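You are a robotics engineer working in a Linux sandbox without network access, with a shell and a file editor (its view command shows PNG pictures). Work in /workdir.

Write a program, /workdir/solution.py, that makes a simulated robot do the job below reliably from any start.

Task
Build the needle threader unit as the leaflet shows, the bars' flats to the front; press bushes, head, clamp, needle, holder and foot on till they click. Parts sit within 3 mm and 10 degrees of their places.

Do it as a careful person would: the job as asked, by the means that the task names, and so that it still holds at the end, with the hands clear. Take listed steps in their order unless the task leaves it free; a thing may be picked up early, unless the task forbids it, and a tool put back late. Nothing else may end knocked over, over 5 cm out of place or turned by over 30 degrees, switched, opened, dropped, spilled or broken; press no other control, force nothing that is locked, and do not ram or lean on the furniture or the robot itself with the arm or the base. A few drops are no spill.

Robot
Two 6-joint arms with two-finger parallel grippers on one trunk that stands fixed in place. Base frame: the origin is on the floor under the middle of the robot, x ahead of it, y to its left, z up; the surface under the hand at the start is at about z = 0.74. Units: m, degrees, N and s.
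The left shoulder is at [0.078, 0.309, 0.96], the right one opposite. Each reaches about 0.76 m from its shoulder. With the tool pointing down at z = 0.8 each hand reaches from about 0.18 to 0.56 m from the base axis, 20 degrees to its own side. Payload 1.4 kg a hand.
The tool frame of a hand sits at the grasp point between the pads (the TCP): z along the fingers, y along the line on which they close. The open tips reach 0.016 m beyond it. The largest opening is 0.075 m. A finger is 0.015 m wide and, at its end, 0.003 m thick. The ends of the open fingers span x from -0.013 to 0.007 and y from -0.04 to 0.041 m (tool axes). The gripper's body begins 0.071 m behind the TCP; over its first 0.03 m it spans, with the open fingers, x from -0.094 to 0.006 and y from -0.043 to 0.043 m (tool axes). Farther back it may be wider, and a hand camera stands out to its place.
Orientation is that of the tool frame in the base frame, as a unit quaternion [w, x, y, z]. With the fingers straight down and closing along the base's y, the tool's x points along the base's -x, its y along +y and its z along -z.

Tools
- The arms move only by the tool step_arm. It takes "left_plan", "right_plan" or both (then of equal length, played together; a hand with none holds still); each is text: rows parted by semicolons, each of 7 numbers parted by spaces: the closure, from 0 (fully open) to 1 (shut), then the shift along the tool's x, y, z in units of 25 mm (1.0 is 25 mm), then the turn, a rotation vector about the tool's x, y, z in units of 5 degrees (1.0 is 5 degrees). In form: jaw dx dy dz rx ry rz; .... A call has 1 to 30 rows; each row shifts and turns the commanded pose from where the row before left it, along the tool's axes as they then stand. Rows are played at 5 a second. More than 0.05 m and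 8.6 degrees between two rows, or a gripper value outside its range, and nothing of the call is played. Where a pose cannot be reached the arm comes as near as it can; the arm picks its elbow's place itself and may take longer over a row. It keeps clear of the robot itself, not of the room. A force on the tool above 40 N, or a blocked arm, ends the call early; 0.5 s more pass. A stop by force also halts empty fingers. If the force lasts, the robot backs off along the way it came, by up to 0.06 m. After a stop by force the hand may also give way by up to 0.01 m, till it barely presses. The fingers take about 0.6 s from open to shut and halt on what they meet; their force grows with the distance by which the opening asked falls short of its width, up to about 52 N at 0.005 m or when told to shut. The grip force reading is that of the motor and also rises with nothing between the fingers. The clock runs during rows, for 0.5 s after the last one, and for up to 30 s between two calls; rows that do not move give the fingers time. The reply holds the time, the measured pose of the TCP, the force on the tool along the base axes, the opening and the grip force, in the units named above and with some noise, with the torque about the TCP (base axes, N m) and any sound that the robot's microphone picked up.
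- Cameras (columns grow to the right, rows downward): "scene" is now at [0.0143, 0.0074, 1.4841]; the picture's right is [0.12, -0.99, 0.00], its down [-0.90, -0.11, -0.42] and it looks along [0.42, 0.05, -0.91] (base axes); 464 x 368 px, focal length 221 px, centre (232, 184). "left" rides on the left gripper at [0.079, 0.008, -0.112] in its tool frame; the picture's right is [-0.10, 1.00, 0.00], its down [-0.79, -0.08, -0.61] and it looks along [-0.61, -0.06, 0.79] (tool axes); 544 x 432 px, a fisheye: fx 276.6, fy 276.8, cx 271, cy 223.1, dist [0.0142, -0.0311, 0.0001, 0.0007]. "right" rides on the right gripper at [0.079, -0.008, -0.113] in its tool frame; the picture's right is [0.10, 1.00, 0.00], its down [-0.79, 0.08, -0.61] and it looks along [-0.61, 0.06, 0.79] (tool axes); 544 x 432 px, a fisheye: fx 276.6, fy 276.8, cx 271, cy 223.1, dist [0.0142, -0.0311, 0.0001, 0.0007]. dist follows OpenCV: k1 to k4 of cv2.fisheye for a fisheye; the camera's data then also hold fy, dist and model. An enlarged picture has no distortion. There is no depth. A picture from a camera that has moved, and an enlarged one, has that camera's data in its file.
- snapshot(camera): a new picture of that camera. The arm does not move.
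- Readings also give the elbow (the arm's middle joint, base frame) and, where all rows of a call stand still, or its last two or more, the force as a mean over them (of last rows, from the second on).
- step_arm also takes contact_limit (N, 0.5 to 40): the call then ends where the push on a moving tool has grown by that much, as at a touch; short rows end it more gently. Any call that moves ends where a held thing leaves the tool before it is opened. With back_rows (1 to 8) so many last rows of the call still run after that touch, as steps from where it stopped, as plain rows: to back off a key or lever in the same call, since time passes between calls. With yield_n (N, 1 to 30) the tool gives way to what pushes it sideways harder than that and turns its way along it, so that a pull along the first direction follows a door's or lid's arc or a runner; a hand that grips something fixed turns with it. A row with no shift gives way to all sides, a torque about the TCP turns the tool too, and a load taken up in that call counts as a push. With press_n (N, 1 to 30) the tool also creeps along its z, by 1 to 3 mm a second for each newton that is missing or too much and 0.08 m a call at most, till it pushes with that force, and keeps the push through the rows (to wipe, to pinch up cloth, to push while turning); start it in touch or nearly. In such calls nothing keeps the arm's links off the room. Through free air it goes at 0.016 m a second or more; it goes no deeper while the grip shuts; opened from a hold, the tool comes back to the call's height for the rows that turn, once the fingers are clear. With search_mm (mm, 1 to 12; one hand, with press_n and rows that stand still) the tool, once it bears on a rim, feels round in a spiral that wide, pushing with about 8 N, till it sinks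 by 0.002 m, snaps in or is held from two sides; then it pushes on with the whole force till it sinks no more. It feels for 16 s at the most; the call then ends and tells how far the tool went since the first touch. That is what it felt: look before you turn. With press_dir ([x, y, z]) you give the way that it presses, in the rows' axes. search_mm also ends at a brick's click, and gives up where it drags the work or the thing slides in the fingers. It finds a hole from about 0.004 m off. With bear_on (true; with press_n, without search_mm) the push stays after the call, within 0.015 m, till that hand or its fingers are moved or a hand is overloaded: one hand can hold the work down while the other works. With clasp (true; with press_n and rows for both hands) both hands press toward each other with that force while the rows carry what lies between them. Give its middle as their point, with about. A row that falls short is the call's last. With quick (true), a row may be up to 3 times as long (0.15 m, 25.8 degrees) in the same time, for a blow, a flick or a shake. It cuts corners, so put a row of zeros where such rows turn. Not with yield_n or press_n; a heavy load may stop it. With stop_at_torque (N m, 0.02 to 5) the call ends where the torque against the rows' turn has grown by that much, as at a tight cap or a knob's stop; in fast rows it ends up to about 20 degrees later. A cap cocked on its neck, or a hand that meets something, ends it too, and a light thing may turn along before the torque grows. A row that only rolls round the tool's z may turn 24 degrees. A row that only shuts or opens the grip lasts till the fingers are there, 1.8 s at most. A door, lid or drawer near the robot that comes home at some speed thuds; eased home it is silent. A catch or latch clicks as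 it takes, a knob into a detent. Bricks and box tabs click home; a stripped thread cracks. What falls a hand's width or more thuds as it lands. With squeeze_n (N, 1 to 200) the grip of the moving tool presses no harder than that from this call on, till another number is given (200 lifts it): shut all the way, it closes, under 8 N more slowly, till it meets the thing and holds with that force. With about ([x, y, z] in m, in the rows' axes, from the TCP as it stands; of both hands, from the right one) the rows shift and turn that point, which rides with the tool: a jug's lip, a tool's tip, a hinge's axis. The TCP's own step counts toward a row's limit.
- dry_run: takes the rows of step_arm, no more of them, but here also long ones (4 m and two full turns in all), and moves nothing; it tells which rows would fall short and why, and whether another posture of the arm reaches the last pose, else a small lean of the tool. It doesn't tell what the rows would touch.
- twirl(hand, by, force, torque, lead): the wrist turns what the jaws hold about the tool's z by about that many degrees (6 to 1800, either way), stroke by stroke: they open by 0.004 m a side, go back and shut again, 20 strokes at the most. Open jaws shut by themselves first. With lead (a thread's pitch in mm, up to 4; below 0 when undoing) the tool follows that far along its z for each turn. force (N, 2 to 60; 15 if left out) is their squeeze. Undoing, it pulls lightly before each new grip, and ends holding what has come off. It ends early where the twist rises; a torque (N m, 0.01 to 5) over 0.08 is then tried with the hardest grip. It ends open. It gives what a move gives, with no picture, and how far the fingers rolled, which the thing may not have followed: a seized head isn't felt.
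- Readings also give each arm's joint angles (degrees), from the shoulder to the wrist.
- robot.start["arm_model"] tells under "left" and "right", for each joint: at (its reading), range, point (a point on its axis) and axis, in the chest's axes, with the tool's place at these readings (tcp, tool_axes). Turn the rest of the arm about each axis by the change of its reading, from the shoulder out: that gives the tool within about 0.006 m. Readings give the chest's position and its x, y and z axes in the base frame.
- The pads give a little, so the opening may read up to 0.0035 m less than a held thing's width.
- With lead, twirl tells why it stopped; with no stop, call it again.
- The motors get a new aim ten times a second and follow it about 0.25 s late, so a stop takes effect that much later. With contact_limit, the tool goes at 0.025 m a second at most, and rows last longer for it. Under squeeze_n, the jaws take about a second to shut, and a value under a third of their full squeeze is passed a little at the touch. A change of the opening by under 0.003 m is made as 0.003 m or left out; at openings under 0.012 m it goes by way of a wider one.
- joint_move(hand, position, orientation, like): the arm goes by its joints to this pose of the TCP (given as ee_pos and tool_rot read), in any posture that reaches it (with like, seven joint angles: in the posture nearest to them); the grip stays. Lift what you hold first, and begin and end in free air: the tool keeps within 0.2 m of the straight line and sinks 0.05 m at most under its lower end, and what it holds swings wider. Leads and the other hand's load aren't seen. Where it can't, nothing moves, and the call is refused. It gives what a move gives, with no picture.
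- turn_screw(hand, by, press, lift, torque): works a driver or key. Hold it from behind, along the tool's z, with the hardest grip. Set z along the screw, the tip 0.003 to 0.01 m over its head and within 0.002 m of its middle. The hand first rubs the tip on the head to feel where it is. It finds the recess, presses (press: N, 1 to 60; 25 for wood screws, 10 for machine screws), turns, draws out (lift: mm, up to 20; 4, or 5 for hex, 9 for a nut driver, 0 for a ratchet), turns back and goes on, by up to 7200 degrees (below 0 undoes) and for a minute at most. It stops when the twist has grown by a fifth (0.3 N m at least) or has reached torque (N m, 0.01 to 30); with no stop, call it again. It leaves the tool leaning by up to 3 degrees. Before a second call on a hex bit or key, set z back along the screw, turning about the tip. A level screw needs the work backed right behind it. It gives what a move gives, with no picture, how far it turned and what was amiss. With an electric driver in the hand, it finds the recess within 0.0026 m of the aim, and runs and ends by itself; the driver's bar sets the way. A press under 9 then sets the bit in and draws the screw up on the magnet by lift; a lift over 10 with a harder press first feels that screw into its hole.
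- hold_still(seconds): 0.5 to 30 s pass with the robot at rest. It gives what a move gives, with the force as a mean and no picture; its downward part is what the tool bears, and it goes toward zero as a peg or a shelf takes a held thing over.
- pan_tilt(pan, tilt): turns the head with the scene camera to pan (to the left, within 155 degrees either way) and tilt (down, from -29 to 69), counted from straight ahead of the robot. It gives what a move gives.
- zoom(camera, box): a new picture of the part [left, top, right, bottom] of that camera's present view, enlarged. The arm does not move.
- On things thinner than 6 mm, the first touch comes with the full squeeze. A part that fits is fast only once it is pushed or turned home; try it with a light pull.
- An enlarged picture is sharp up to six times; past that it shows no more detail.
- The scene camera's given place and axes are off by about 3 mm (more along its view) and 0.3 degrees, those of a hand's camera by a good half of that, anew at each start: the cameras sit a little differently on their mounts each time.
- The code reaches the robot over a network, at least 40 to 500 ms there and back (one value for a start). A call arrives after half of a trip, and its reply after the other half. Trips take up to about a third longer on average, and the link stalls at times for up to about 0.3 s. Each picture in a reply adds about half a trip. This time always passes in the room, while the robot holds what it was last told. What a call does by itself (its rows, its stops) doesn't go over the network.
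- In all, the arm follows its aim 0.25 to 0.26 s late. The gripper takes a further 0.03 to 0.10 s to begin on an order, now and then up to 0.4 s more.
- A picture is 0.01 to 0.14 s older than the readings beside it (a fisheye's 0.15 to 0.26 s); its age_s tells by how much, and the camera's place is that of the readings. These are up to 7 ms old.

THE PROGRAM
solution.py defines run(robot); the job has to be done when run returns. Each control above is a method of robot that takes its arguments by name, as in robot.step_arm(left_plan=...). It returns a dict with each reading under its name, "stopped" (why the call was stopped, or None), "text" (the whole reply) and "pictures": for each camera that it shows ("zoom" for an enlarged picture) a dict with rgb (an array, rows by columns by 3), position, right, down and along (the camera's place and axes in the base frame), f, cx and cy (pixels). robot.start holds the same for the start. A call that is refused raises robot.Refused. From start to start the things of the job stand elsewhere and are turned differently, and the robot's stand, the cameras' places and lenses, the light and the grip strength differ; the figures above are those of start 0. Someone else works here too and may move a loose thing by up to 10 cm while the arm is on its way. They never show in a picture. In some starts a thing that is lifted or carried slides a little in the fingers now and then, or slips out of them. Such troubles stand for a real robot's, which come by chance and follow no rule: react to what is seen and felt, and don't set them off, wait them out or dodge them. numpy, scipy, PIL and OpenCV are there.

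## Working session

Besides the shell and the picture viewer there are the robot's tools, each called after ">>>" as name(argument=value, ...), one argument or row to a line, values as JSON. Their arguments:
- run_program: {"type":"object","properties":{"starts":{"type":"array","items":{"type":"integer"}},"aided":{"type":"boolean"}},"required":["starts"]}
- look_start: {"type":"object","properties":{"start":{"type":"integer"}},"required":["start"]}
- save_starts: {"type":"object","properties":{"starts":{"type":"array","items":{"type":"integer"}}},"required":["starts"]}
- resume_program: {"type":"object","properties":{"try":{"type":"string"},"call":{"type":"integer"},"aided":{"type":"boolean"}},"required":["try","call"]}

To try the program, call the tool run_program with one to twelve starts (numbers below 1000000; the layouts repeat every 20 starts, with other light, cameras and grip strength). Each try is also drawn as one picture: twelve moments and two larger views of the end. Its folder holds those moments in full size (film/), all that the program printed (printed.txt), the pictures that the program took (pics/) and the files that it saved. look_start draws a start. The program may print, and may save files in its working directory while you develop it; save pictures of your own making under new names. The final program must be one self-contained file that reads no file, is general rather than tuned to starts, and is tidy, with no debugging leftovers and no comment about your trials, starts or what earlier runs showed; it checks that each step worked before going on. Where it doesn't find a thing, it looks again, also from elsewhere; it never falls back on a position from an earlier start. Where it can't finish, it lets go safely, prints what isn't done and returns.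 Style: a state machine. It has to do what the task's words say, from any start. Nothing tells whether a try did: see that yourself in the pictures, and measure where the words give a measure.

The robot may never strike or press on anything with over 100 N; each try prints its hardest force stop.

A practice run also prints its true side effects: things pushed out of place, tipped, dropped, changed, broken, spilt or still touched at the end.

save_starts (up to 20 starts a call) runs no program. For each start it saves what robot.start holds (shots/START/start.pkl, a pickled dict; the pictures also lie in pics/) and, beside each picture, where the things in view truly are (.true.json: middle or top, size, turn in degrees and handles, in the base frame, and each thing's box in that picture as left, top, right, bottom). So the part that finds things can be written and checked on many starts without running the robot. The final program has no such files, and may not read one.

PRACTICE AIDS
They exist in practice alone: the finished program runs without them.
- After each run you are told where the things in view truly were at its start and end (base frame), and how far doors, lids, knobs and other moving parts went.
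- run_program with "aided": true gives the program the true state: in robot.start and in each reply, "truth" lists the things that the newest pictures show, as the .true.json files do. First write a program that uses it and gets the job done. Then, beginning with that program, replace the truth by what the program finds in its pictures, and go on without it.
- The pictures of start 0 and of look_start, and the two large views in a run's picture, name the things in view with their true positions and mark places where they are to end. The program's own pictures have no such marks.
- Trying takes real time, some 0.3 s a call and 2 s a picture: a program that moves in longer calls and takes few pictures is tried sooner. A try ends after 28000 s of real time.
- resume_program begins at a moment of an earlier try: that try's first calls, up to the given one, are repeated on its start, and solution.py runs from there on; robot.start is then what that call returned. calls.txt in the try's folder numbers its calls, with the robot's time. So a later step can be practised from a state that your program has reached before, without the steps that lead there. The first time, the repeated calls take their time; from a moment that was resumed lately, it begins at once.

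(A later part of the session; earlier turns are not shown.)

```bash
cd /workdir && ls && ls src dev runs | head -100 && cat src/s1_geometry.py src/s2_shapes.py
```

```text
dev
pics
runs
shots
solution.py
src
start0
dev:
__pycache__
bundle.py
errs.pkl
groups.pkl
kin0.py
kin1.py
ld.py
lib0.py
lib1.py
mont.py
plot.py
poses.pkl
show.py
spec.pkl

runs:
002_start1
003_start0
004_start0
005_start0
006_start0
007_start0
008_start0
009_start0
009_start14
009_start19
009_start4
010_start0
010_start20
010_start40
011_start0
012_start0
012_start20
012_start40
013_start12
013_start4
014_start0
014_start21
014_start42
015_start0
015_start20
015_start40
016_start20
016_start21
016_start22
016_start25
016_start26
016_start28
016_start31
016_start33
016_start35
016_start38

src:
s1_geometry.py
s2_shapes.py
s3_model.py
s4_vision.py
s5_hand.py
s6_bench.py
import numpy as np
import cv2
from scipy.linalg import block_diag
from scipy.optimize import lsq_linear
from scipy.spatial import ConvexHull
from scipy.spatial.transform import Rotation

DEG = np.pi / 180
UP = np.array([0.0, 0.0, 1.0])


# ---------------------------------------------------------------- poses (mm, radians)

def pose(place=(0, 0, 0), axes=None):
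    result = np.eye(4)
    result[:3, 3] = place
    if axes is not None:
        result[:3, :3] = axes
    return result


def turn(vector):
    return cv2.Rodrigues(np.array(vector, float))[0]


def inverse(T):
    return pose(-T[:3, :3].T @ T[:3, 3], T[:3, :3].T)


def carry(T, points):
    return np.asarray(points, float) @ T[:3, :3].T + T[:3, 3]


def stepped(T, step):
    """T shifted by step[:3] and turned by step[3:], both in its own axes."""
    return T @ pose(step[:3], turn(step[3:]))


def step_between(A, B):
    D = inverse(A) @ B
    return np.r_[D[:3, 3], Rotation.from_matrix(D[:3, :3]).as_rotvec()]


def raised(T, height):
    return pose(UP * height) @ T


def unit(v):
    return v / np.maximum(np.linalg.norm(v, axis=-1, keepdims=True), 1e-9)


def spread(shift, degrees):
    """Covariance of a pose from the standard deviations of its shift and its turn."""
    return np.diag(np.r_[np.ones(3) * shift, np.ones(3) * degrees * DEG] ** 2)


# ---------------------------------------------------------------- arm kinematics (side: +1 left, -1 right)

JOINT_RANGE = np.array([[-148, 173], [-88, 118], [38, 175], [-88, 88], [2, 178], [-118, 118]]) * DEG
UPPER_ARM, FOREARM, FOREARM_BEND = 264.0, np.hypot(245, 60), np.arctan2(60, 245)


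def about(axis, angle):
    return turn(np.eye(3)[axis] * angle)


def tool_axes(yaw, lean):
    """Fingers down, then leaning forward by lean, then swung about the vertical by yaw (degrees)."""
    return about(2, yaw * DEG) @ about(1, np.pi - lean * DEG)


def joint_frames(side, q):
    """The point and the axis of each joint, and the tool's pose."""
    swing = about(2, q[0])
    out, across = swing[:, 0], swing[:, 1]
    elbow_angle, wrist_angle = q[1] + q[2] - FOREARM_BEND, q[1] + q[2] + q[3] - np.pi / 2
    base = np.array([60.0, 300 * side, 960])
    shoulder = base + 20 * out
    elbow = shoulder + UPPER_ARM * (np.sin(q[1]) * out + np.cos(q[1]) * UP)
    wrist = elbow + FOREARM * (np.sin(elbow_angle) * out + np.cos(elbow_angle) * UP)
    link = swing @ about(1, wrist_angle)
    centre = wrist + 74 * link[:, 0]
    axes = link @ about(2, np.pi / 2 - q[4]) @ about(0, q[5]) @ about(1, np.pi / 2)
    return (np.array([base, shoulder, elbow, wrist, centre, centre]), np.array([UP, across, across, across, -link[:, 2], axes[:, 2]]),
            pose(centre + axes @ [44, 0, 166.3], axes))


def forward(side, q):
    return joint_frames(side, q)[2]


def jacobian(side, q):
    """Shift and turn of the tool, in base axes, for each joint's turn."""
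    points, axes, tool = joint_frames(side, q)
    return np.r_[np.cross(axes, tool[:3, 3] - points).T, axes.T]


def joints(side, T):
    """The joint angles for a tool pose, or None where the arm is too short."""
    centre = carry(T, [-44, 0, -166.3]) - [60, 300 * side, 960]
    swing = np.arctan2(centre[1], centre[0])
    M = about(2, -swing) @ T[:3, :3] @ about(1, -np.pi / 2)
    wrist_angle = np.arctan2(-M[2, 0], M[0, 0])
    out, up = np.hypot(*centre[:2]) - 20 - 74 * np.cos(wrist_angle), centre[2] + 74 * np.sin(wrist_angle)
    cosine = (out ** 2 + up ** 2 - UPPER_ARM ** 2 - FOREARM ** 2) / (2 * UPPER_ARM * FOREARM)
    if abs(cosine) > 1:
        return None
    bend = np.arccos(cosine)
    shoulder = np.arctan2(out, up) - np.arctan2(FOREARM * np.sin(bend), UPPER_ARM + FOREARM * cosine)
    elbow = bend + FOREARM_BEND
    return np.array([swing, shoulder, elbow, wrist_angle - shoulder - elbow + np.pi / 2, np.arccos(M[1, 0]), np.arctan2(-M[1, 2], M[1, 1])])


def joint_margin(side, T):
    """How far, in degrees, the joints stay from their stops at this pose."""
    q = joints(side, T)
    return -99.0 if q is None else min((q - JOINT_RANGE[:, 0]).min(), (JOINT_RANGE[:, 1] - q).min()) / DEG


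# ---------------------------------------------------------------- shapes

class Solid:
    """A convex body lofted through rings of points: its bounding planes and its edges.

    An edge is a row of two ends, the normals of its two faces, how far it lies under the
    surface, and a wire radius. A hollow one is the mouth of a hole and hides nothing.
    """

    def __init__(self, rings, hollow=False):
        rings = np.array(rings, float)
        after = np.roll(rings, -1, axis=1)
        sides = unit(np.cross(after[1:] - rings[:-1], rings[1:] - after[:-1]))
        self.centre = rings.mean((0, 1))
        if np.sum(sides * (rings[:-1] - self.centre)) * (-1 if hollow else 1) < 0:
            sides = -sides
        axis = rings[-1].mean(0) - rings[0].mean(0)
        caps = [unit(np.cross(r - r.mean(0), a - r.mean(0)).sum(0)) for r, a in zip(rings[[0, -1]], after[[0, -1]])]
        caps = [np.tile(c * np.sign(c @ axis) * s, (rings.shape[1], 1)) for c, s in zip(caps, (-1, 1))]
        faces = np.concatenate([[caps[0]], sides, [caps[1]]])
        sunk = (rings[-1, 0, 2] - rings[..., 2:]) * hollow
        edges = np.concatenate([rings, after, faces[:-1], faces[1:], sunk, 0 * sunk], axis=2)
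        if hollow:
            self.edges, self.planes = edges[1:].reshape(-1, 14), None
        else:
            upright = np.concatenate([rings[:-1], rings[1:], np.roll(sides, 1, axis=1), sides, sunk[1:], sunk[1:]], axis=2)
            self.edges = np.concatenate([edges, upright]).reshape(-1, 14)
            normals = np.concatenate([sides.reshape(-1, 3), caps[0][:1], caps[1][:1]])
            self.planes = np.c_[normals, (rings.reshape(-1, 3) @ normals.T).max(0)]
        self.points = rings.reshape(-1, 3)


class Wire:
    """A round wire along a path; only its outline shows."""

    def __init__(self, path, thickness):
        count = len(path) - 1
        self.points, self.planes = path, None
        self.edges = np.concatenate([np.c_[path[:-1], path[1:], np.zeros((count, 7)), np.full(count, side * thickness / 2)]
                                     for side in (-1, 1)])


def circle(x, y, diameter, sides=24, flat=None):
    """A polygon; with flat, its front is cut off at that distance from the middle."""
    angles = np.arange(sides) * 2 * np.pi / sides
    if flat is not None:
        angles = np.linspace(-1, 1, sides) * np.arccos(-2 * flat / diameter)
    return np.c_[x + diameter / 2 * np.cos(angles), y + diameter / 2 * np.sin(angles)]


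def oblong(x0, x1, y0, y1, radius):
    corners = (x1 - radius, y1 - radius), (x0 + radius, y1 - radius), (x0 + radius, y0 + radius), (x1 - radius, y0 + radius)
    count = 5 if radius > 1.2 else 2
    return np.concatenate([np.array(c) + radius * np.c_[np.cos(a), np.sin(a)] for k, c in enumerate(corners)
                           for a in [(k + np.linspace(0, 1, count)) * np.pi / 2]])


def ring_at(outline, z, inset=0.0):
    along = unit(np.roll(outline, -1, axis=0) - outline)
    inward = np.c_[-along[:, 1], along[:, 0]]
    before = np.roll(inward, 1, axis=0)
    outline = outline + inset * (inward + before) / (1 + np.sum(inward * before, axis=1, keepdims=True))
    return np.c_[outline, np.full(len(outline), z)]


def prism(outline, z0, z1, under=0.0, over=0.0):
    """An upright prism with bevels of those widths under and over it."""
    foot = [ring_at(outline, z0, under), ring_at(outline, z0 + under)] if under else [ring_at(outline, z0)]
    head = [ring_at(outline, z1 - over), ring_at(outline, z1, over)] if over else [ring_at(outline, z1)]
    return Solid(foot + head)


def rod(x, y, diameter, z0, z1, under=0.0, over=0.0, sides=24, flat=None):
    return prism(circle(x, y, diameter, sides, flat), z0, z1, under, over)


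def box(x0, x1, y0, y1, z0, z1, radius=0.1, under=0.0, over=0.0):
    return prism(oblong(x0, x1, y0, y1, radius), z0, z1, under, over)


def hole(x, y, diameter, z, bevel, sides=24, flat=None):
    outline = circle(x, y, diameter, sides, flat)
    return Solid([ring_at(outline, z - bevel - 1), ring_at(outline, z - bevel), ring_at(outline, z, -bevel)], hollow=True)


def pin(x, z, diameter, y0, y1):
    """A rod that lies along y."""
    outline = circle(x, z, diameter)
    return Solid([ring_at(outline, y)[:, [0, 2, 1]] for y in (y0, y1)])


def beam(x0, y0, z0, x1, y1, z1, width, height):
    """A bar of oblong section between two points."""
    ends = np.array([[x0, y0, z0], [x1, y1, z1]], float)
    side = unit(np.cross(UP, ends[1] - ends[0]))
    top = unit(np.cross(ends[1] - ends[0], side))
    return Solid([[end + a * width / 2 * side + b * height / 2 * top for a, b in ((1, 1), (-1, 1), (-1, -1), (1, -1))] for end in ends])


def coil(diameter, thickness, z0, z1, turns, phase):
    t = np.linspace(0, 1, 24 * round(abs(turns)))
    angles = 2 * np.pi * (turns * t + phase)
    return Wire(np.c_[diameter / 2 * np.cos(angles), diameter / 2 * np.sin(angles), z0 + (z1 - z0) * t], thickness)


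class Shape:
    """Solids that move as one, with their edges cut into short pieces."""

    def __init__(self, *solids):
        self.solids = solids
        self.blocking = [s for s in solids if s.planes is not None]
        self.points = np.concatenate([s.points for s in solids])
        self.bounds = self.points.min(0), self.points.max(0)
        edges = np.concatenate([s.edges for s in solids])
        counts = np.ceil(np.linalg.norm(edges[:, 3:6] - edges[:, :3], axis=1) / 5).astype(int)
        self.source = np.repeat(np.arange(len(edges)), counts)
        self.share = 1 / counts[self.source]
        self.begin = (np.arange(len(self.source)) - np.repeat(np.cumsum(counts) - counts, counts)) * self.share
        self.edges = edges[self.source]
        span = self.edges[:, 3:6] - self.edges[:, :3]
        self.edges[:, :3] += span * self.begin[:, None]
        self.edges[:, 3:6] = span * self.share[:, None]
        self.crease = np.sum(self.edges[:, 6:9] * self.edges[:, 9:12], axis=1) < np.cos(35 * DEG)
        self.low = np.array([s.points.min(0) for s in self.blocking]).reshape(-1, 3)
        self.high = np.array([s.points.max(0) for s in self.blocking]).reshape(-1, 3)

    def reaches(self, T, place, distance):
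        """Whether the shape's bounds, at pose T, come that near to the place."""
        local = carry(inverse(T), place)
        return np.linalg.norm(local - np.clip(local, *self.bounds)) < distance

    def hides(self, points, eye):
        """Which of the points this shape hides from the eye (all in its own axes)."""
        hidden = np.zeros(len(points), bool)
        rays = eye - points
        slopes = 1 / np.where(np.abs(rays) < 1e-9, 1e-9, rays)
        a, b = (self.low[:, None] - points) * slopes, (self.high[:, None] - points) * slopes
        near = np.maximum(np.minimum(a, b).max(2), 0) < np.minimum(np.maximum(a, b).min(2), 1)
        for solid, which in zip(self.blocking, near):
            which = np.flatnonzero(which & ~hidden)
            if len(which):
                rate = rays[which] @ solid.planes[:, :3].T
                reach = (solid.planes[:, 3] - 0.06 - points[which] @ solid.planes[:, :3].T) / np.where(rate == 0, 1e-9, rate)
                hidden[which] = np.where(rate < 0, reach, 0).max(1) < np.where(rate >= 0, reach, 1).min(1)
        return hidden


class Body:
    """Something with a pose in its parent's axes: a part, a hand, a finger, a camera."""

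    def __init__(self, name, local, parent=None, shape=None, weight=1.0):
        self.name, self.local, self.parent, self.shape, self.weight = name, local, parent, shape, weight
        self.cov = None

    def world(self):
        return self.local if self.parent is None else self.parent.world() @ self.local

    def rides_on(self, other):
        return self is other or (self.parent is not None and self.parent.rides_on(other))

    def attach(self, parent, cov):
        self.local, self.parent, self.cov = inverse(parent.world()) @ self.world(), parent, cov
```

```bash
cd /workdir && cat src/s3_model.py
```

```text
# ---------------------------------------------------------------- the kit (mm; x to the rear, y to the left, z up)

TABLE = -13.0
BOARD_HEIGHT = 753.0


def make_shapes():
    return dict(
        mat=Shape(box(-174, 120, -306, 296, -3, 0.2)),
        room=Shape(box(-500, 500, -900, 900, -40, TABLE), box(-178, 124, -310, 300, TABLE, -3), beam(215, -40, 20, 335, -40, 280, 560, 30)),
        frame=Shape(box(-55, 55, -75, 75, 0.2, 14, 6, 0, 1),
                    box(-21, 34, -32, 42, 14.2, 26, 4, 0, 0.5), box(-21, 34, -32, 42, 26, 35, 4, 0, 0.5),
                    box(31, 42, -32, 42, 14.2, 96, 1, 0, 0.8), box(12, 31, 36, 42, 35, 86.5, 0.5),
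                    box(-21, 40, -32, 42, 86.5, 96, 4, 0, 0.8), rod(-8, 32, 4, 96, 130, 0, 0.8),
                    hole(-2, -12, 11.8, 96, 1, 12), hole(17, -12, 11.8, 96, 1, 12), hole(-8, 16, 5.5, 96, 1, 12),
                    hole(-2, -12, 7.75, 35, 1.1, 12, 2.7), hole(17, -12, 7.75, 35, 1.1, 12, 2.7), hole(-8, 16, 5.5, 35, 1, 12, 1.95),
                    rod(24, 12, 6.8, 96, 96.7), rod(24, 34, 6.8, 96, 96.7)),
        stands=Shape(rod(0, -135, 11, 0.2, 8.2), rod(0, -200, 13, 0.2, 8.2), rod(0, -265, 11, 0.2, 8.2), rod(70, 200, 10.5, 0.2, 8.2), rod(0, 225, 9, 0.2, 8.2),
                     rod(-60, -135, 11, 0.2, 8.2), rod(-60, -200, 13, 0.2, 8.2), rod(-60, -265, 13, 0.2, 8.2), rod(-60, 135, 9.2, 0.2, 8.2),
                     rod(0, 135, 9.2, 0.2, 8.2), rod(0, 151, 9, 0.2, 8.2), box(-4, 4, 161, 169, 0.2, 8.2), box(-64, -56, 143, 149, 0.2, 9),
                     box(57, 83, 122, 148, 0.2, 24.2, 3, 0, 0.9), box(57, 83, -148, -122, 0.2, 24.2, 3, 0, 0.9), box(57, 83, -213, -187, 0.2, 24.2, 3, 0, 0.9),
                     box(-129, -111, -144, -126, 0.2, 8.2, 3, 0, 0.8),
                     box(-133, -107, 122, 148, 0.2, 12.2, 3, 0, 0.8), hole(-120, 135, 12.5, 12.2, 0.9, 12),
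                     box(-133, -107, 172, 198, 0.2, 12.2, 3, 0, 0.8), hole(-120, 185, 12.5, 12.2, 0.9, 12)),
        bush=Shape(rod(0, 0, 11.1, 0, 9, 0.6), rod(0, 0, 16, 9, 17, 0.4, 0.4), hole(0, 0, 7.35, 17, 1.25)),
        shaft=Shape(rod(0, 0, 4.8, 0, 109, 0.5, 0.3, 12, 1.6), rod(0, 0, 3.5, 109, 117.6, 0, 0.5, 12, 1.1)),
        needle_bar=Shape(rod(0, 0, 7, 0, 122, 0.6, 0.4, 12, 2.4), rod(0, 0, 5.2, 122, 130.5, 0, 0.6, 12, 1.7)),
        presser_bar=Shape(rod(0, 0, 7, 0, 156, 0.6, 0.4, 12, 2.4), rod(0, 0, 5.2, 156, 164.5, 0, 0.6, 12, 1.7)),
        oil_ring=Shape(rod(0, 0, 14, 0, 7, 0.6, 0.7), hole(0, 0, 7.5, 7, 0.8)),
        presser_collar=Shape(rod(0, 0, 14, 0, 8, 0.4, 0.4), hole(0, 0, 7.4, 8, 0.8)),
        stop_collar=Shape(rod(0, 0, 11, 0, 8, 0.4, 0.4), hole(0, 0, 5.2, 8, 0.8)),
        presser_spring=Shape(coil(11.3, 1.2, 0.6, 33.4, 9.5, 0.5)),
        return_spring=Shape(coil(8.85, 0.9, 0.5, 21.5, 7.5, 0.5)),
        lever=Shape(box(-6.3, 6.3, -6.5, 21.5, 0, 8, 6, 0.4, 0.5), box(-6, 6, 20.5, 36, 0, 9.8, 1.3, 1, 1), hole(0, 0, 5.55, 8, 0.6, 12), hole(0, 16, 5, 8, 0.6, 12)),
        head=Shape(rod(0, 0, 8.8, 0, 11.9, 0.3, 0.3), box(-3.4, 2.9, 3.6, 15, 0.9, 12, 0.8, 0.7, 0.7), box(-1.3, 1.4, -13.2, -4, 1.4, 8.2),
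                   beam(-0.6, -12, 4.6, 12.8, -19.8, 4.6, 2.6, 6.4), box(7.5, 13.4, -22.4, -17.7, 8, 11.8), box(-4.4, -2.6, -12.3, -7.1, 5, 10.8)),
        clamp=Shape(box(-5, 5, -6.5, 6.5, 0, 9, 1.3, 0.3, 0.3), box(-5, 5, -6.5, 6.5, 9, 17.9, 1.3, 0, 0.3), hole(0, 0, 2.4, 17.9, 1.6, 8),
                    pin(0, 12.9, 4, -13.4, -6.5), pin(0, 12.9, 7.1, -18.5, -13.4)),
        needle=Shape(rod(0, 0, 2, 0, 12.7, 0.2, 0.3), rod(0, 0, 1, 12.7, 37.7, 0, 0.4)),
        holder=Shape(box(-6, 6, -6, 6, 0, 9, 1, 0.4, 0), box(-12.9, 5.9, -6, 6, 9, 14, 0.7, 0.4, 0.5), rod(-7.5, 0, 6, 14, 19.5, 0, 0.6, 12, 2),
                     box(5.8, 9.5, -2, 2, 4, 13, 0.5, 0.4, 0.4)),
        foot=Shape(box(-5.5, 5.5, -5.9, 5.9, 0, 7, 1), box(-6.7, 10.7, -7.8, 7.8, 7, 8.7), box(-15.9, -6.6, 2.5, 7.8, 7, 8.7), box(-15.9, -6.6, -7.8, -2.5, 7, 8.7),
                   beam(-15.5, 5.15, 8, -21.1, 5.15, 4.8, 5.2, 2), beam(-15.5, -5.15, 8, -21.1, -5.15, 4.8, 5.2, 2)),
    )


class Part(Body):
    """A part of the unit and how it is handled.

    home and seat: where its origin, the foot of its axis, is on the board and in the frame
    onto: what takes it; entry: the height of its origin when the two first meet
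    grip: where the fingers' lowest corner goes; width: what they then hold
    yaws: the directions from which it may be gripped, or None for a round part
    lift: the rise that frees it from its stand; press: whether it goes home with a click
    """

    def __init__(self, name, home, seat, onto, entry, grip, width, yaws=None, lift=18, press=False):
        super().__init__(name, pose(home or (0, 0, 0)))
        self.home, self.seat, self.onto, self.entry = home, pose(seat), onto, entry
        self.grip, self.width, self.yaws, self.lift, self.press = np.array(grip, float), width, yaws, lift, press
        self.known, self.done = home is not None, False


def make_parts():
    """The parts in the leaflet's order."""
    bar, square, across = range(-32, 33, 8), (0,), (-90, 90)
    return [
        Part('rear bush', None, (17, -12, 87), 'frame', 96, (0, 0, 10.6), 16, press=True),
        Part('front bush', None, (-2, -12, 87), 'frame', 96, (0, 0, 10.6), 16, press=True),
        Part('presser bar', (70, -200, 0.2), (17, -12, 26), 'rear bush', 104, (0, 0, 90), 7, bar, lift=34),
        Part('needle bar', (70, -135, 0.2), (-2, -12, 26), 'front bush', 104, (0, 0, 86), 7, bar, lift=34),
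        Part('shaft', (70, 135, 0.2), (-8, 16, 26), 'frame', 96, (0, 0, 78), 4.8, bar, lift=34),
        Part('presser spring', (0, -200, 8.2), (17, -12, 104), 'presser bar', 190.5, (0, 0, 16), 12.5, lift=30),
        Part('return spring', (70, 200, 8.2), (-8, 16, 96), 'shaft', 143.5, (0, 0, 8), 9.8, lift=25),
        Part('oil ring', (0, -135, 8.2), (-2, -12, 104), 'needle bar', 156.5, (0, 0, 1.3), 14),
        Part('lever', (0, 135, 8.2), (-8, 16, 118), 'shaft', 143.5, (0, 14.75, -1), 42.5, square),
        Part('presser collar', (0, -265, 8.2), (17, -12, 138), 'presser bar', 190.5, (0, 0, 1.3), 14),
        Part('stop collar', (0, 225, 8.2), (-8, 16, 126), 'shaft', 143.5, (0, 0, 1.6), 11),
        Part('head', (-60, 135, 8.2), (-8, 16, 135), 'shaft', 143.5, (0, 0, 2), 8.8, across, press=True),
        Part('clamp', (-60, -135, 8.2), (-2, -12, 148), 'needle bar', 156.5, (0, -6, 6), 25, square, press=True),
        Part('needle', (-120, -135, 0.2), (-2, -12, 157), 'clamp', 166, (0, 0, 11), 2, bar, press=True),
        Part('holder', (-60, -200, 8.2), (17, -12, 182), 'presser bar', 190.5, (0, 0, 2), 12, square, press=True),
        Part('foot', (-60, -265, 8.2), (9.5, -12, 196), 'holder', 201.5, (0, 0, 1.6), 15.6, square, press=True),
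    ]
```

```bash
cd /workdir && cat src/s4_vision.py
```

```text
# ---------------------------------------------------------------- pictures and edge fitting

def camera_pose(picture):
    axes = np.column_stack([picture['right'], picture['down'], picture['along']])
    return pose(np.array(picture['position']) * 1000, Rotation.from_matrix(axes).as_matrix())


class View:
    """One picture, tied to the body of the camera that took it."""

    BINS = 12

    def __init__(self, picture, camera, offset=None):
        self.camera, self.offset = camera, np.eye(4) if offset is None else offset
        self.rgb = np.asarray(picture['rgb'])
        self.image = self.rgb.astype(np.float32)
        self.size = np.array(self.rgb.shape[1::-1])
        self.focal = np.array([picture['f'], picture.get('fy', picture['f'])])
        self.centre = np.array([picture['cx'], picture['cy']])
        self.dist = picture.get('dist')
        self.spacing = 3.0 if self.focal[0] < 400 else 6.0
        self.maps = {}

    def world(self):
        return self.camera.world() @ self.offset

    def project(self, points):
        local = carry(inverse(self.world()), points)
        if self.dist is None:
            return self.centre + self.focal * local[..., :2] / np.maximum(local[..., 2:], 1e-3)
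        off_axis = np.linalg.norm(local[..., :2], axis=-1, keepdims=True) + 1e-9
        angle = np.minimum(np.arctan2(off_axis, local[..., 2:]), 1.35)
        bent = angle * np.polyval(np.r_[self.dist[::-1], 1], angle ** 2)
        return self.centre + self.focal * local[..., :2] * bent / off_axis

    def rays(self, pixels):
        plane = (np.asarray(pixels, float) - self.centre) / self.focal
        if self.dist is not None:
            plane = cv2.fisheye.undistortPoints(plane.reshape(-1, 1, 2), np.eye(3), np.array(self.dist)).reshape(plane.shape)
        return unit(np.concatenate([plane, np.ones_like(plane[..., :1])], axis=-1)) @ self.world()[:3, :3].T

    def on_level(self, pixels, height):
        eye, rays = self.world()[:3, 3], self.rays(pixels)
        return eye + rays * (height - eye[2]) / np.minimum(rays[..., 2:], -1e-3)

    def contains(self, pixels, margin=4):
        inside = np.all((pixels > margin) & (pixels < self.size - margin), axis=-1)
        if self.dist is not None:
            inside &= np.linalg.norm((pixels - self.centre) / self.focal, axis=-1) < 1.0
        return inside

    def box_at(self, place, width, height):
        """The box of that size round a point, for an enlargement."""
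        size = np.array([width, height])
        corner = np.clip(self.project(place) - size / 2, 0, self.size - size)
        return [int(v) for v in (*corner, *(corner.astype(int) + size))]

    def outline(self, body):
        """Evenly spaced points on those edges of the body that face the camera."""
        shape, T = body.shape, body.world()
        eye = carry(inverse(T), self.world()[:3, 3])
        start, span = shape.edges[:, :3], shape.edges[:, 3:6]
        sight = eye - start
        first, second = (np.einsum('ij,ij->i', sight, shape.edges[:, k:k + 3]) > 0 for k in (6, 9))
        which = np.flatnonzero((first != second) | (first & shape.crease) | (shape.edges[:, 13] != 0))
        ends = self.project(carry(T, np.stack([start[which], start[which] + span[which]])))
        lengths = np.linalg.norm(ends[1] - ends[0], axis=1) * self.contains(ends, -30).all(0)
        total = np.cumsum(lengths)
        marks = np.arange(self.spacing / 2, lengths.sum(), self.spacing)
        index = np.searchsorted(total, marks)
        fraction, which = 1 - (total[index] - marks) / lengths[index], which[index]
        points = start[which] + span[which] * fraction[:, None]
        points += unit(np.cross(span[which], sight[which])) * shape.edges[which, 13:]
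        rim = first[which] != second[which]
        return dict(points=carry(T, points), along=unit(span[which]) @ T[:3, :3].T, sunk=shape.edges[which, 12],
                    weight=body.weight * np.where(rim, 1.0, 0.6), piece=which, fraction=fraction)

    def samples(self, bodies, obstacles):
        """The visible edge points of the bodies; 'owner' tells whose each is."""
        parts = [self.outline(body) for body in bodies]
        found = {key: np.concatenate([p[key] for p in parts]) for key in parts[0]}
        found['owner'] = np.repeat(np.arange(len(bodies)), [len(p['sunk']) for p in parts])
        keep = self.contains(self.project(found['points']))
        origins = found['points'] + found['sunk'][:, None] * UP
        for other in obstacles:
            back = inverse(other.world())
            keep[keep] = ~other.shape.hides(carry(back, origins[keep]), carry(back, self.world()[:3, 3]))
        return {key: value[keep] for key, value in found.items()}

    def linearise(self, points, along, riders, free):
        """Pixels of the points, their edge normals, and how the pixels follow steps of the free bodies."""
        pixels = self.project(points)
        rate = np.stack([self.project(points + 0.01 * e) - pixels for e in np.eye(3)], axis=2) / 0.01
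        tangent = unit(np.einsum('nij,nj->ni', rate, along))
        columns = []
        for body, rides in zip(free, riders):
            T = body.world()
            sign = rides.astype(float) - self.camera.rides_on(body)
            spin = np.cross((points - T[:3, 3])[:, None], rate)
            columns.append(np.concatenate([rate @ T[:3, :3], spin @ T[:3, :3]], axis=2) * sign[:, None, None])
        return pixels, np.c_[-tangent[:, 1], tangent[:, 0]], np.concatenate(columns or [rate[..., :0]], axis=2)

    def edges_across(self, pixels, normals, reach):
        """Offsets and strengths (0 to 1) of the picture's edges along the normals through the pixels."""
        offsets = np.arange(-reach - 2, reach + 3, dtype=np.float32)
        tangents = np.c_[normals[:, 1], -normals[:, 0]]
        lines = []
        for side in np.array([-0.4, 0, 0.4]) * self.spacing:
            grid = ((pixels + side * tangents - 0.5)[:, None] + normals[:, None] * offsets[:, None]).astype(np.float32)
            lines.append(cv2.remap(self.image, grid, None, cv2.INTER_CUBIC, borderMode=cv2.BORDER_REPLICATE))
        mean = sum(lines) / 3
        across = np.linalg.norm(mean[:, 2:] - mean[:, :-2], axis=2) / 2
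        lengthwise = np.linalg.norm(lines[2] - lines[0], axis=2)[:, 2:-2] / (0.8 * self.spacing)
        before, middle, after = across[:, :-2], across[:, 1:-1], across[:, 2:]
        peak = (middle > before) & (middle >= after)
        shift = 0.5 * (before - after) / np.minimum(before - 2 * middle + after, -1e-6)
        clear = np.maximum(middle - 1.5 * lengthwise, 0) ** 2 * 121 / (mean[:, 2:-2].mean(2).clip(0) + 12)
        return offsets[2:-2] + np.clip(shift, -0.5, 0.5), peak * clear / (clear + 60)

    @staticmethod
    def bins(normals):
        return np.round(np.arctan2(normals[:, 1], normals[:, 0]) / np.pi * View.BINS).astype(int) % View.BINS

    def closeness(self, width):
        """For each direction, a map of how near an edge of that direction is, less what chance gives."""
        if 'edges' not in self.maps:
            dx, dy = (cv2.Scharr(22 * np.sqrt(self.image + 12), cv2.CV_32F, *order) / 32 for order in ((1, 0), (0, 1)))
            strongest = np.argmax(dx * dx + dy * dy, axis=2)[..., None]
            dx, dy = (np.take_along_axis(d, strongest, 2)[..., 0] for d in (dx, dy))
            found = cv2.Canny((dx * 16).astype(np.int16), (dy * 16).astype(np.int16), 60, 100, L2gradient=True) > 0
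            angle = np.arctan2(dy, dx) / np.pi * self.BINS
            self.maps['edges'] = [cv2.distanceTransform((~(found & (np.abs((angle - k + self.BINS / 2) % self.BINS - self.BINS / 2) < 1)))
                                                        .astype(np.uint8), cv2.DIST_L2, 3) for k in range(self.BINS)]
        if width not in self.maps:
            near = [np.maximum(1 - d / (2 * width), 0) for d in self.maps['edges']]
            window = (int(10 * width) | 1,) * 2
            self.maps[width] = np.stack([n - 0.7 * cv2.blur(n, window) for n in near])
        return self.maps[width]


class Fit:
    """Moves the free bodies, within their covariances, till the model's edges lie on the pictures' edges."""

    def __init__(self, views, bodies, obstacles, free):
        self.views, self.bodies, self.obstacles, self.free = views, bodies, obstacles, free
        self.priors = [body.local for body in free]
        self.resample()

    def resample(self):
        self.sets = []
        for view in self.views:
            found = view.samples(self.bodies, self.obstacles)
            frames = np.array([inverse(body.world()) for body in self.bodies])[found['owner']]
            found['points'] = np.einsum('nij,nj->ni', frames[:, :3, :3], found['points']) + frames[:, :3, 3]
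            found['along'] = np.einsum('nij,nj->ni', frames[:, :3, :3], found['along'])
            found['weight'] /= np.sqrt(1 + np.bincount(found['owner'])[found['owner']] / 60)
            if len(found['owner']):
                self.sets.append((view, found))

    def linearise(self, view, found):
        frames = np.array([body.world() for body in self.bodies])[found['owner']]
        points = np.einsum('nij,nj->ni', frames[:, :3, :3], found['points']) + frames[:, :3, 3]
        along = np.einsum('nij,nj->ni', frames[:, :3, :3], found['along'])
        riders = [np.array([body.rides_on(f) for body in self.bodies])[found['owner']] for f in self.free]
        return view.linearise(points, along, riders, self.free)

    def prior(self):
        """The free bodies' offsets from their priors, and the inverse of their joint covariance."""
        information = np.zeros((6 * len(self.free),) * 2)
        for k, body in enumerate(self.free):
            information[6 * k:6 * k + 6, 6 * k:6 * k + 6] = np.linalg.inv(body.cov)
        return np.concatenate([step_between(p, body.local) for p, body in zip(self.priors, self.free)]), information

    def move(self, step):
        for k, body in enumerate(self.free):
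            body.local = stepped(body.local, step[6 * k:6 * k + 6])

    def search(self, widths, count=1500):
        """A coarse-to-fine random search of the whole prior, for poses that are many pixels off."""
        random = np.random.default_rng(0)
        offset, information = self.prior()
        terms, stiffness = [], 0
        for view, found in self.sets:
            pixels, normals, rates = self.linearise(view, found)
            pick = random.permutation(len(pixels))[:400]
            bins = View.bins(normals[pick])
            terms.append((view, pixels[pick].astype(np.float32), rates[pick].astype(np.float32), bins, found['weight'][pick]))
            across = np.einsum('ni,nij->nj', normals, rates)
            stiffness = stiffness + across.T @ across / len(across) / len(self.sets)
        if not terms:
            return
        steps = random.multivariate_normal(-offset, np.linalg.inv(information), 2 * count)
        for width in np.repeat(widths, 2):
            score = -0.25 * np.einsum('ni,ij,nj->n', steps + offset, information, steps + offset)
            for view, pixels, rates, bins, weight in terms:
                u, v = (np.clip(pixels[:, k] + steps.astype(np.float32) @ rates[:, k].T, 0, view.size[k] - 1).astype(int) for k in (0, 1))
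                score += view.closeness(width)[bins, v, u] @ weight * 100 / (weight.sum() + 30)
            best = steps[np.argsort(-score)[:count // 25]]
            jitter = np.linalg.inv(4 * information + 8 * stiffness / width ** 2)
            steps = np.r_[best, np.repeat(best, 24, axis=0) + random.multivariate_normal(0 * offset, jitter, 24 * len(best))]
        self.move(steps[0])
        self.resample()

    def refine(self, widths):
        """Gauss-Newton with soft matches that narrow from width to width."""
        for width in widths:
            offset, information = self.prior()
            terms = []
            for view, found in self.sets:
                pixels, normals, rates = self.linearise(view, found)
                terms.append((np.einsum('ni,nij->nj', normals, rates), found['weight'],
                              *view.edges_across(pixels, normals, int(3 * width + 1))))
            step, total = 0 * offset, information
            for _ in range(4):
                total, pull = information.copy(), -information @ offset
                for rates, weight, places, strengths in terms:
                    match = strengths * np.exp(-0.5 * ((places - (rates @ step)[:, None]) / width) ** 2)
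                    match *= (weight / (match.sum(1) + 0.15) / max(width, 1.0) ** 2)[:, None]
                    total += (rates.T * match.sum(1)) @ rates
                    pull += rates.T @ (match * places).sum(1)
                step = np.linalg.solve(total, pull)
            self.move(step)
        self.cov = np.linalg.inv(total)

    def support(self, bodies):
        """The share of those bodies' visible edges that the pictures show, beyond chance, and their number."""
        hits, chance, count = 0.0, 0.0, 0
        for view, found in self.sets:
            mine = np.array([body in bodies for body in self.bodies])[found['owner']]
            if mine.any():
                pixels, normals, _ = self.linearise(view, found)
                places, strengths = view.edges_across(pixels[mine], normals[mine], 12)
                hits += np.minimum((strengths * (np.abs(places) < 1.25)).sum(1), 1).sum()
                chance += strengths.sum() / 10
                count += mine.sum()
        return (hits - chance) / max(count - chance, 1), count
```

```bash
cd /workdir && cat src/s5_hand.py
```

```text
# ---------------------------------------------------------------- the hands

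OPENING = 75.0
STIFFNESS = np.array([80, 80, 80, 10, 10, 10]) * 1000.0         # N mm per radian
LAG = np.array([0.45, 1.25, 1.1, 1.4, 1.0, 0.8]) * DEG          # how far a sliding joint trails its aim
ELASTIC = np.array([0.55, 0.07, 0.06, 0.05, 0.22, 0.14])        # the share of a change of aim that a stuck joint follows at once
CREEP = np.array([0.017, 0.008, 0.02, 0.004, 0.003, 0.005])     # and the share of its offset that it makes up each second
FINGER_SECTIONS = ((15.5, -3.6, 6.2, 0, 3), (4.4, -14.5, 6.3, 0, 4.9), (-11.7, -26.4, 6.3, 0.4, 7.7), (-52, -62.5, 7, 2.7, 23.8), (-68, -68, 7, 2.7, 24))


def finger_shape(sign):
    rings = [[(x, sign * y, z) for x, y in ((back, inner), (front, inner), (front, outer), (back, outer))]
             for z, back, front, inner, outer in FINGER_SECTIONS]
    return Shape(Solid(rings[:3]), Solid(rings[2:]))


def palm_shape(side):
    """The gripper's body, the wrist and the camera on its stalk, all with some room to spare."""
    return Shape(box(-100, 12, -52, 52, -105, -66), box(-86, 2, -42, 42, -215, -105),
                 box(59, 99, 7 * side - 19, 7 * side + 19, -137, -97), beam(-10, 7 * side, -170, 79, 7 * side, -122, 24, 24))


class ArmErrors:
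    """A Kalman filter for how the hand's true pose differs from the one that the motors report.

    Its state: joint offsets, joint sag, a twist of the tool, a shift of the base, and a
    remainder that fades as the hand moves on.
    """

    REMAINDER = spread(1.2, 0.3)

    def __init__(self, side):
        self.side, self.state, self.last = side, np.zeros(30), None
        self.cov = block_diag(np.eye(6) * (1.5 * DEG) ** 2, np.eye(6) * (0.7 * DEG) ** 2, spread(6, 3), spread(4, 0.3), self.REMAINDER)

    def fade(self, T):
        step = np.full(6, np.inf) if self.last is None else step_between(self.last, T)
        return np.exp(-np.linalg.norm(step[:3]) / 400 - np.linalg.norm(step[3:]) / 1.5)

    def true_pose(self, q):
        offsets, sag, twist, base, remainder = self.state.reshape(5, 6)
        bent = forward(self.side, q + offsets + sag * jacobian(self.side, q)[2] / 400)
        return stepped(stepped(np.eye(4), base) @ bent, twist + remainder * self.fade(forward(self.side, q)))

    def joints_for(self, T):
        """The readings at which the hand truly has this pose, or None beyond its reach."""
        read = T
        for _ in range(3):
            q = joints(self.side, read)
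            if q is None:
                return None
            read = read @ inverse(self.true_pose(q)) @ T
        return joints(self.side, read)

    def predict(self, q):
        """Carries the filter to these readings; gives the covariance of the hand's pose."""
        T, J = forward(self.side, q), jacobian(self.side, q)
        fade, self.last = self.fade(T), T
        scale = np.r_[np.ones(24), np.full(6, fade)]
        self.state, self.cov = self.state * scale, self.cov * np.outer(scale, scale)
        self.cov[24:, 24:] += (1 - fade ** 2) * self.REMAINDER + spread(0.15, 0.05)
        back = block_diag(T[:3, :3].T, T[:3, :3].T)
        base = np.block([[np.eye(3), np.cross(np.eye(3), T[:3, 3]).T], [np.zeros((3, 3)), np.eye(3)]])
        self.rates = np.c_[back @ J, back @ J * J[2] / 400, np.eye(6), back @ base, np.eye(6)]
        return self.rates @ self.cov @ self.rates.T

    def correct(self, q, seen, cov):
        """Takes in the pose and covariance that a fit made of the predicted ones."""
        before = self.rates @ self.cov @ self.rates.T
        gain = self.cov @ self.rates.T @ np.linalg.inv(before)
        for _ in range(3):
            self.state = self.state + gain @ step_between(self.true_pose(q), seen)
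        self.cov = self.cov - gain @ (before - cov) @ gain.T


class Interrupted(Exception):
    """A call to the robot ended before its last row."""


class Hand:
    """One arm, steered in joint angles, with its gripper and camera."""

    def __init__(self, robot, name):
        self.robot, self.name, self.side = robot, name, 1 if name == 'left' else -1
        self.errors = ArmErrors(self.side)
        self.tool = Body(name, np.eye(4), None, palm_shape(self.side))
        self.fingers = [Body('finger', np.eye(4), self.tool, finger_shape(sign)) for sign in (1, -1)]
        self.lag = np.array([LAG, LAG])
        self.closure, self.heard = 0.0, ''
        self.take(robot.start)
        self.aim = self.q
        self.mount = inverse(forward(self.side, self.q)) @ camera_pose(robot.start['pictures'][name])
        self.camera = Body('camera', self.mount, self.tool)

    # readings

    def take(self, reply):
        w, x, y, z = reply[self.name + '_tool_rot']
        self.locate(pose(np.array(reply[self.name + '_ee_pos']) * 1000, Rotation.from_quat([x, y, z, w]).as_matrix()))
        self.gap = reply[self.name + '_finger_gap'] * 1000
        self.force = np.array(reply.get(self.name + '_mean force', reply[self.name + '_force']))
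        self.fingers[0].local, self.fingers[1].local = pose((0, self.gap / 2, 0)), pose((0, -self.gap / 2, 0))

    def locate(self, read):
        self.q = joints(self.side, read)
        self.tool.local = self.errors.true_pose(self.q)

    def view(self, box=None):
        """A new picture, whole or enlarged."""
        if box is None:
            picture = self.robot.snapshot(camera=self.name)['pictures'][self.name]
        else:
            picture = self.robot.zoom(camera=self.name, box=box)['pictures']['zoom']
        self.locate(camera_pose(picture) @ inverse(self.mount))
        return View(picture, self.camera)

    # calls

    def play(self, aims, **options):
        """Sends one row for each of the joint aims."""
        rows = []
        for aim in aims:
            aim = np.clip(aim, JOINT_RANGE[:, 0] + DEG, JOINT_RANGE[:, 1] - DEG)
            step = step_between(forward(self.side, self.aim), forward(self.side, aim))
            count = int(max(np.linalg.norm(step[:3]) / 40, np.linalg.norm(step[3:]) / (6.5 * DEG))) + 1
            poses = [forward(self.side, q) for q in np.linspace(self.aim, aim, count + 1)]
            rows += [step_between(*pair) / np.repeat([25, 5 * DEG], 3) for pair in zip(poses, poses[1:])]
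            self.aim = aim
        for first in range(0, len(rows), 30):
            plan = '; '.join(' '.join(f'{value:.5f}' for value in (self.closure, *row)) for row in rows[first:first + 30])
            reply = self.robot.step_arm(**{self.name + '_plan': plan}, **options)
            self.take(reply)
            self.heard += reply['text']
            if reply['stopped']:
                self.aim = self.q
                raise Interrupted(reply['stopped'])

    def wait(self, seconds):
        self.take(self.robot.hold_still(seconds=seconds))

    def jump(self, q):
        """Goes to these joint angles by the robot's own path, which also settles where its aim is."""
        T = forward(self.side, q)
        x, y, z, w = Rotation.from_matrix(T[:3, :3]).as_quat()
        self.take(self.robot.joint_move(hand=self.name, position=list(T[:3, 3] / 1000), orientation=[w, x, y, z]))
        self.aim = q

    def open_to(self, gap):
        self.closure = float(np.clip(1 - gap / OPENING, 0, 1))
        self.play([self.aim] * 3)

    def grip(self, force):
        self.closure = 1.0
        self.play([self.aim] * 7, squeeze_n=force)

    # motions

    def lead(self, change):
        """How far ahead the joints must aim to make this change."""
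        return np.where(change > 0, self.lag[0], self.lag[1]) * np.clip(change / (0.3 * DEG), -1, 1)

    def leg(self, start, end, pace):
        """Aims that ease the joints from start to end, at about pace mm a row."""
        step = step_between(forward(self.side, start), forward(self.side, end))
        count = int(max(np.linalg.norm(step[:3]), 250 * np.abs(end - start).max()) / pace) + 2
        shares = np.linspace(0, 1, count + 1)
        lead = self.lead(end - start)
        return [start + 0.8 * lead] + [start + lead + (end - start) * (s + s * s * (3 - 2 * s)) / 2 for s in shares[1:]] + [end + lead]

    def travel(self, path, pace=20):
        """Follows the path and comes to rest at its end, then learns from how far off it stopped."""
        starts = [self.q] + path[:-1]
        aims = [aim for start, end in zip(starts, path) for aim in self.leg(start, end, pace)]
        self.play(aims + [aims[-1], path[-1] + 0.3 * (aims[-1] - path[-1])])
        change, short = path[-1] - starts[-1], path[-1] - self.q
        for row, sign in enumerate((1, -1)):
            self.lag[row] = np.clip(self.lag[row] + 0.35 * sign * short * (sign * change > 0.3 * DEG), 0.5 * LAG, 1.6 * LAG)

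    def miss(self, goal, point):
        """What the hand lacks of the goal at a point (tool axes), and how each joint moves it there."""
        T, J = self.tool.local, jacobian(self.side, self.q)
        J[:3] += np.cross(J[3:].T, T[:3, :3] @ point).T
        return np.r_[carry(goal, point) - carry(T, point), T[:3, :3] @ step_between(T, goal)[3:]], J

    def settle(self, goal, point, tolerance, loose=None):
        """Brings a point of the hand to where the goal has it. Small errors are made up without breaking the joints loose.

        With loose, an error of that many mm is let be along the way that the shoulder lowers the hand.
        """
        for _ in range(9):
            error, J = self.miss(goal, point)
            scale = np.eye(3) / tolerance
            if loose:
                way = unit(J[:3, 1])
                scale = (np.eye(3) - np.outer(way, way)) / tolerance + np.outer(way, way) / loose
            scale = block_diag(scale, np.eye(3) / (1.3 * DEG))
            size = np.linalg.norm(scale @ error)
            if size < 1:
                return True
            held = self.aim - self.q
            for seconds in (1.5, 4, 9, 18):
                gain = ELASTIC + CREEP * seconds
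                rates, wanted = scale @ J * gain * LAG, scale @ (error + J @ (ELASTIC * held))
                shares = lsq_linear(np.r_[rates, 0.15 * np.eye(6)], np.r_[wanted, np.zeros(6)], (-0.7, 0.7)).x
                left = np.linalg.norm(rates @ shares - wanted)
                if left < 0.6:
                    break
            if left > max(1, 0.55 * size):
                self.travel([self.q + np.linalg.solve(J, error)], pace=2.5)
            else:
                self.play([self.q + shares * LAG] * 3)
                if seconds > 2:
                    self.wait(seconds - 1.5)
        return False

    def pushing(self, point, force):
        """The offsets of the joints' aims that make a point of the hand push straight down."""
        return -force * self.miss(self.tool.local, point)[1][2] / STIFFNESS
```

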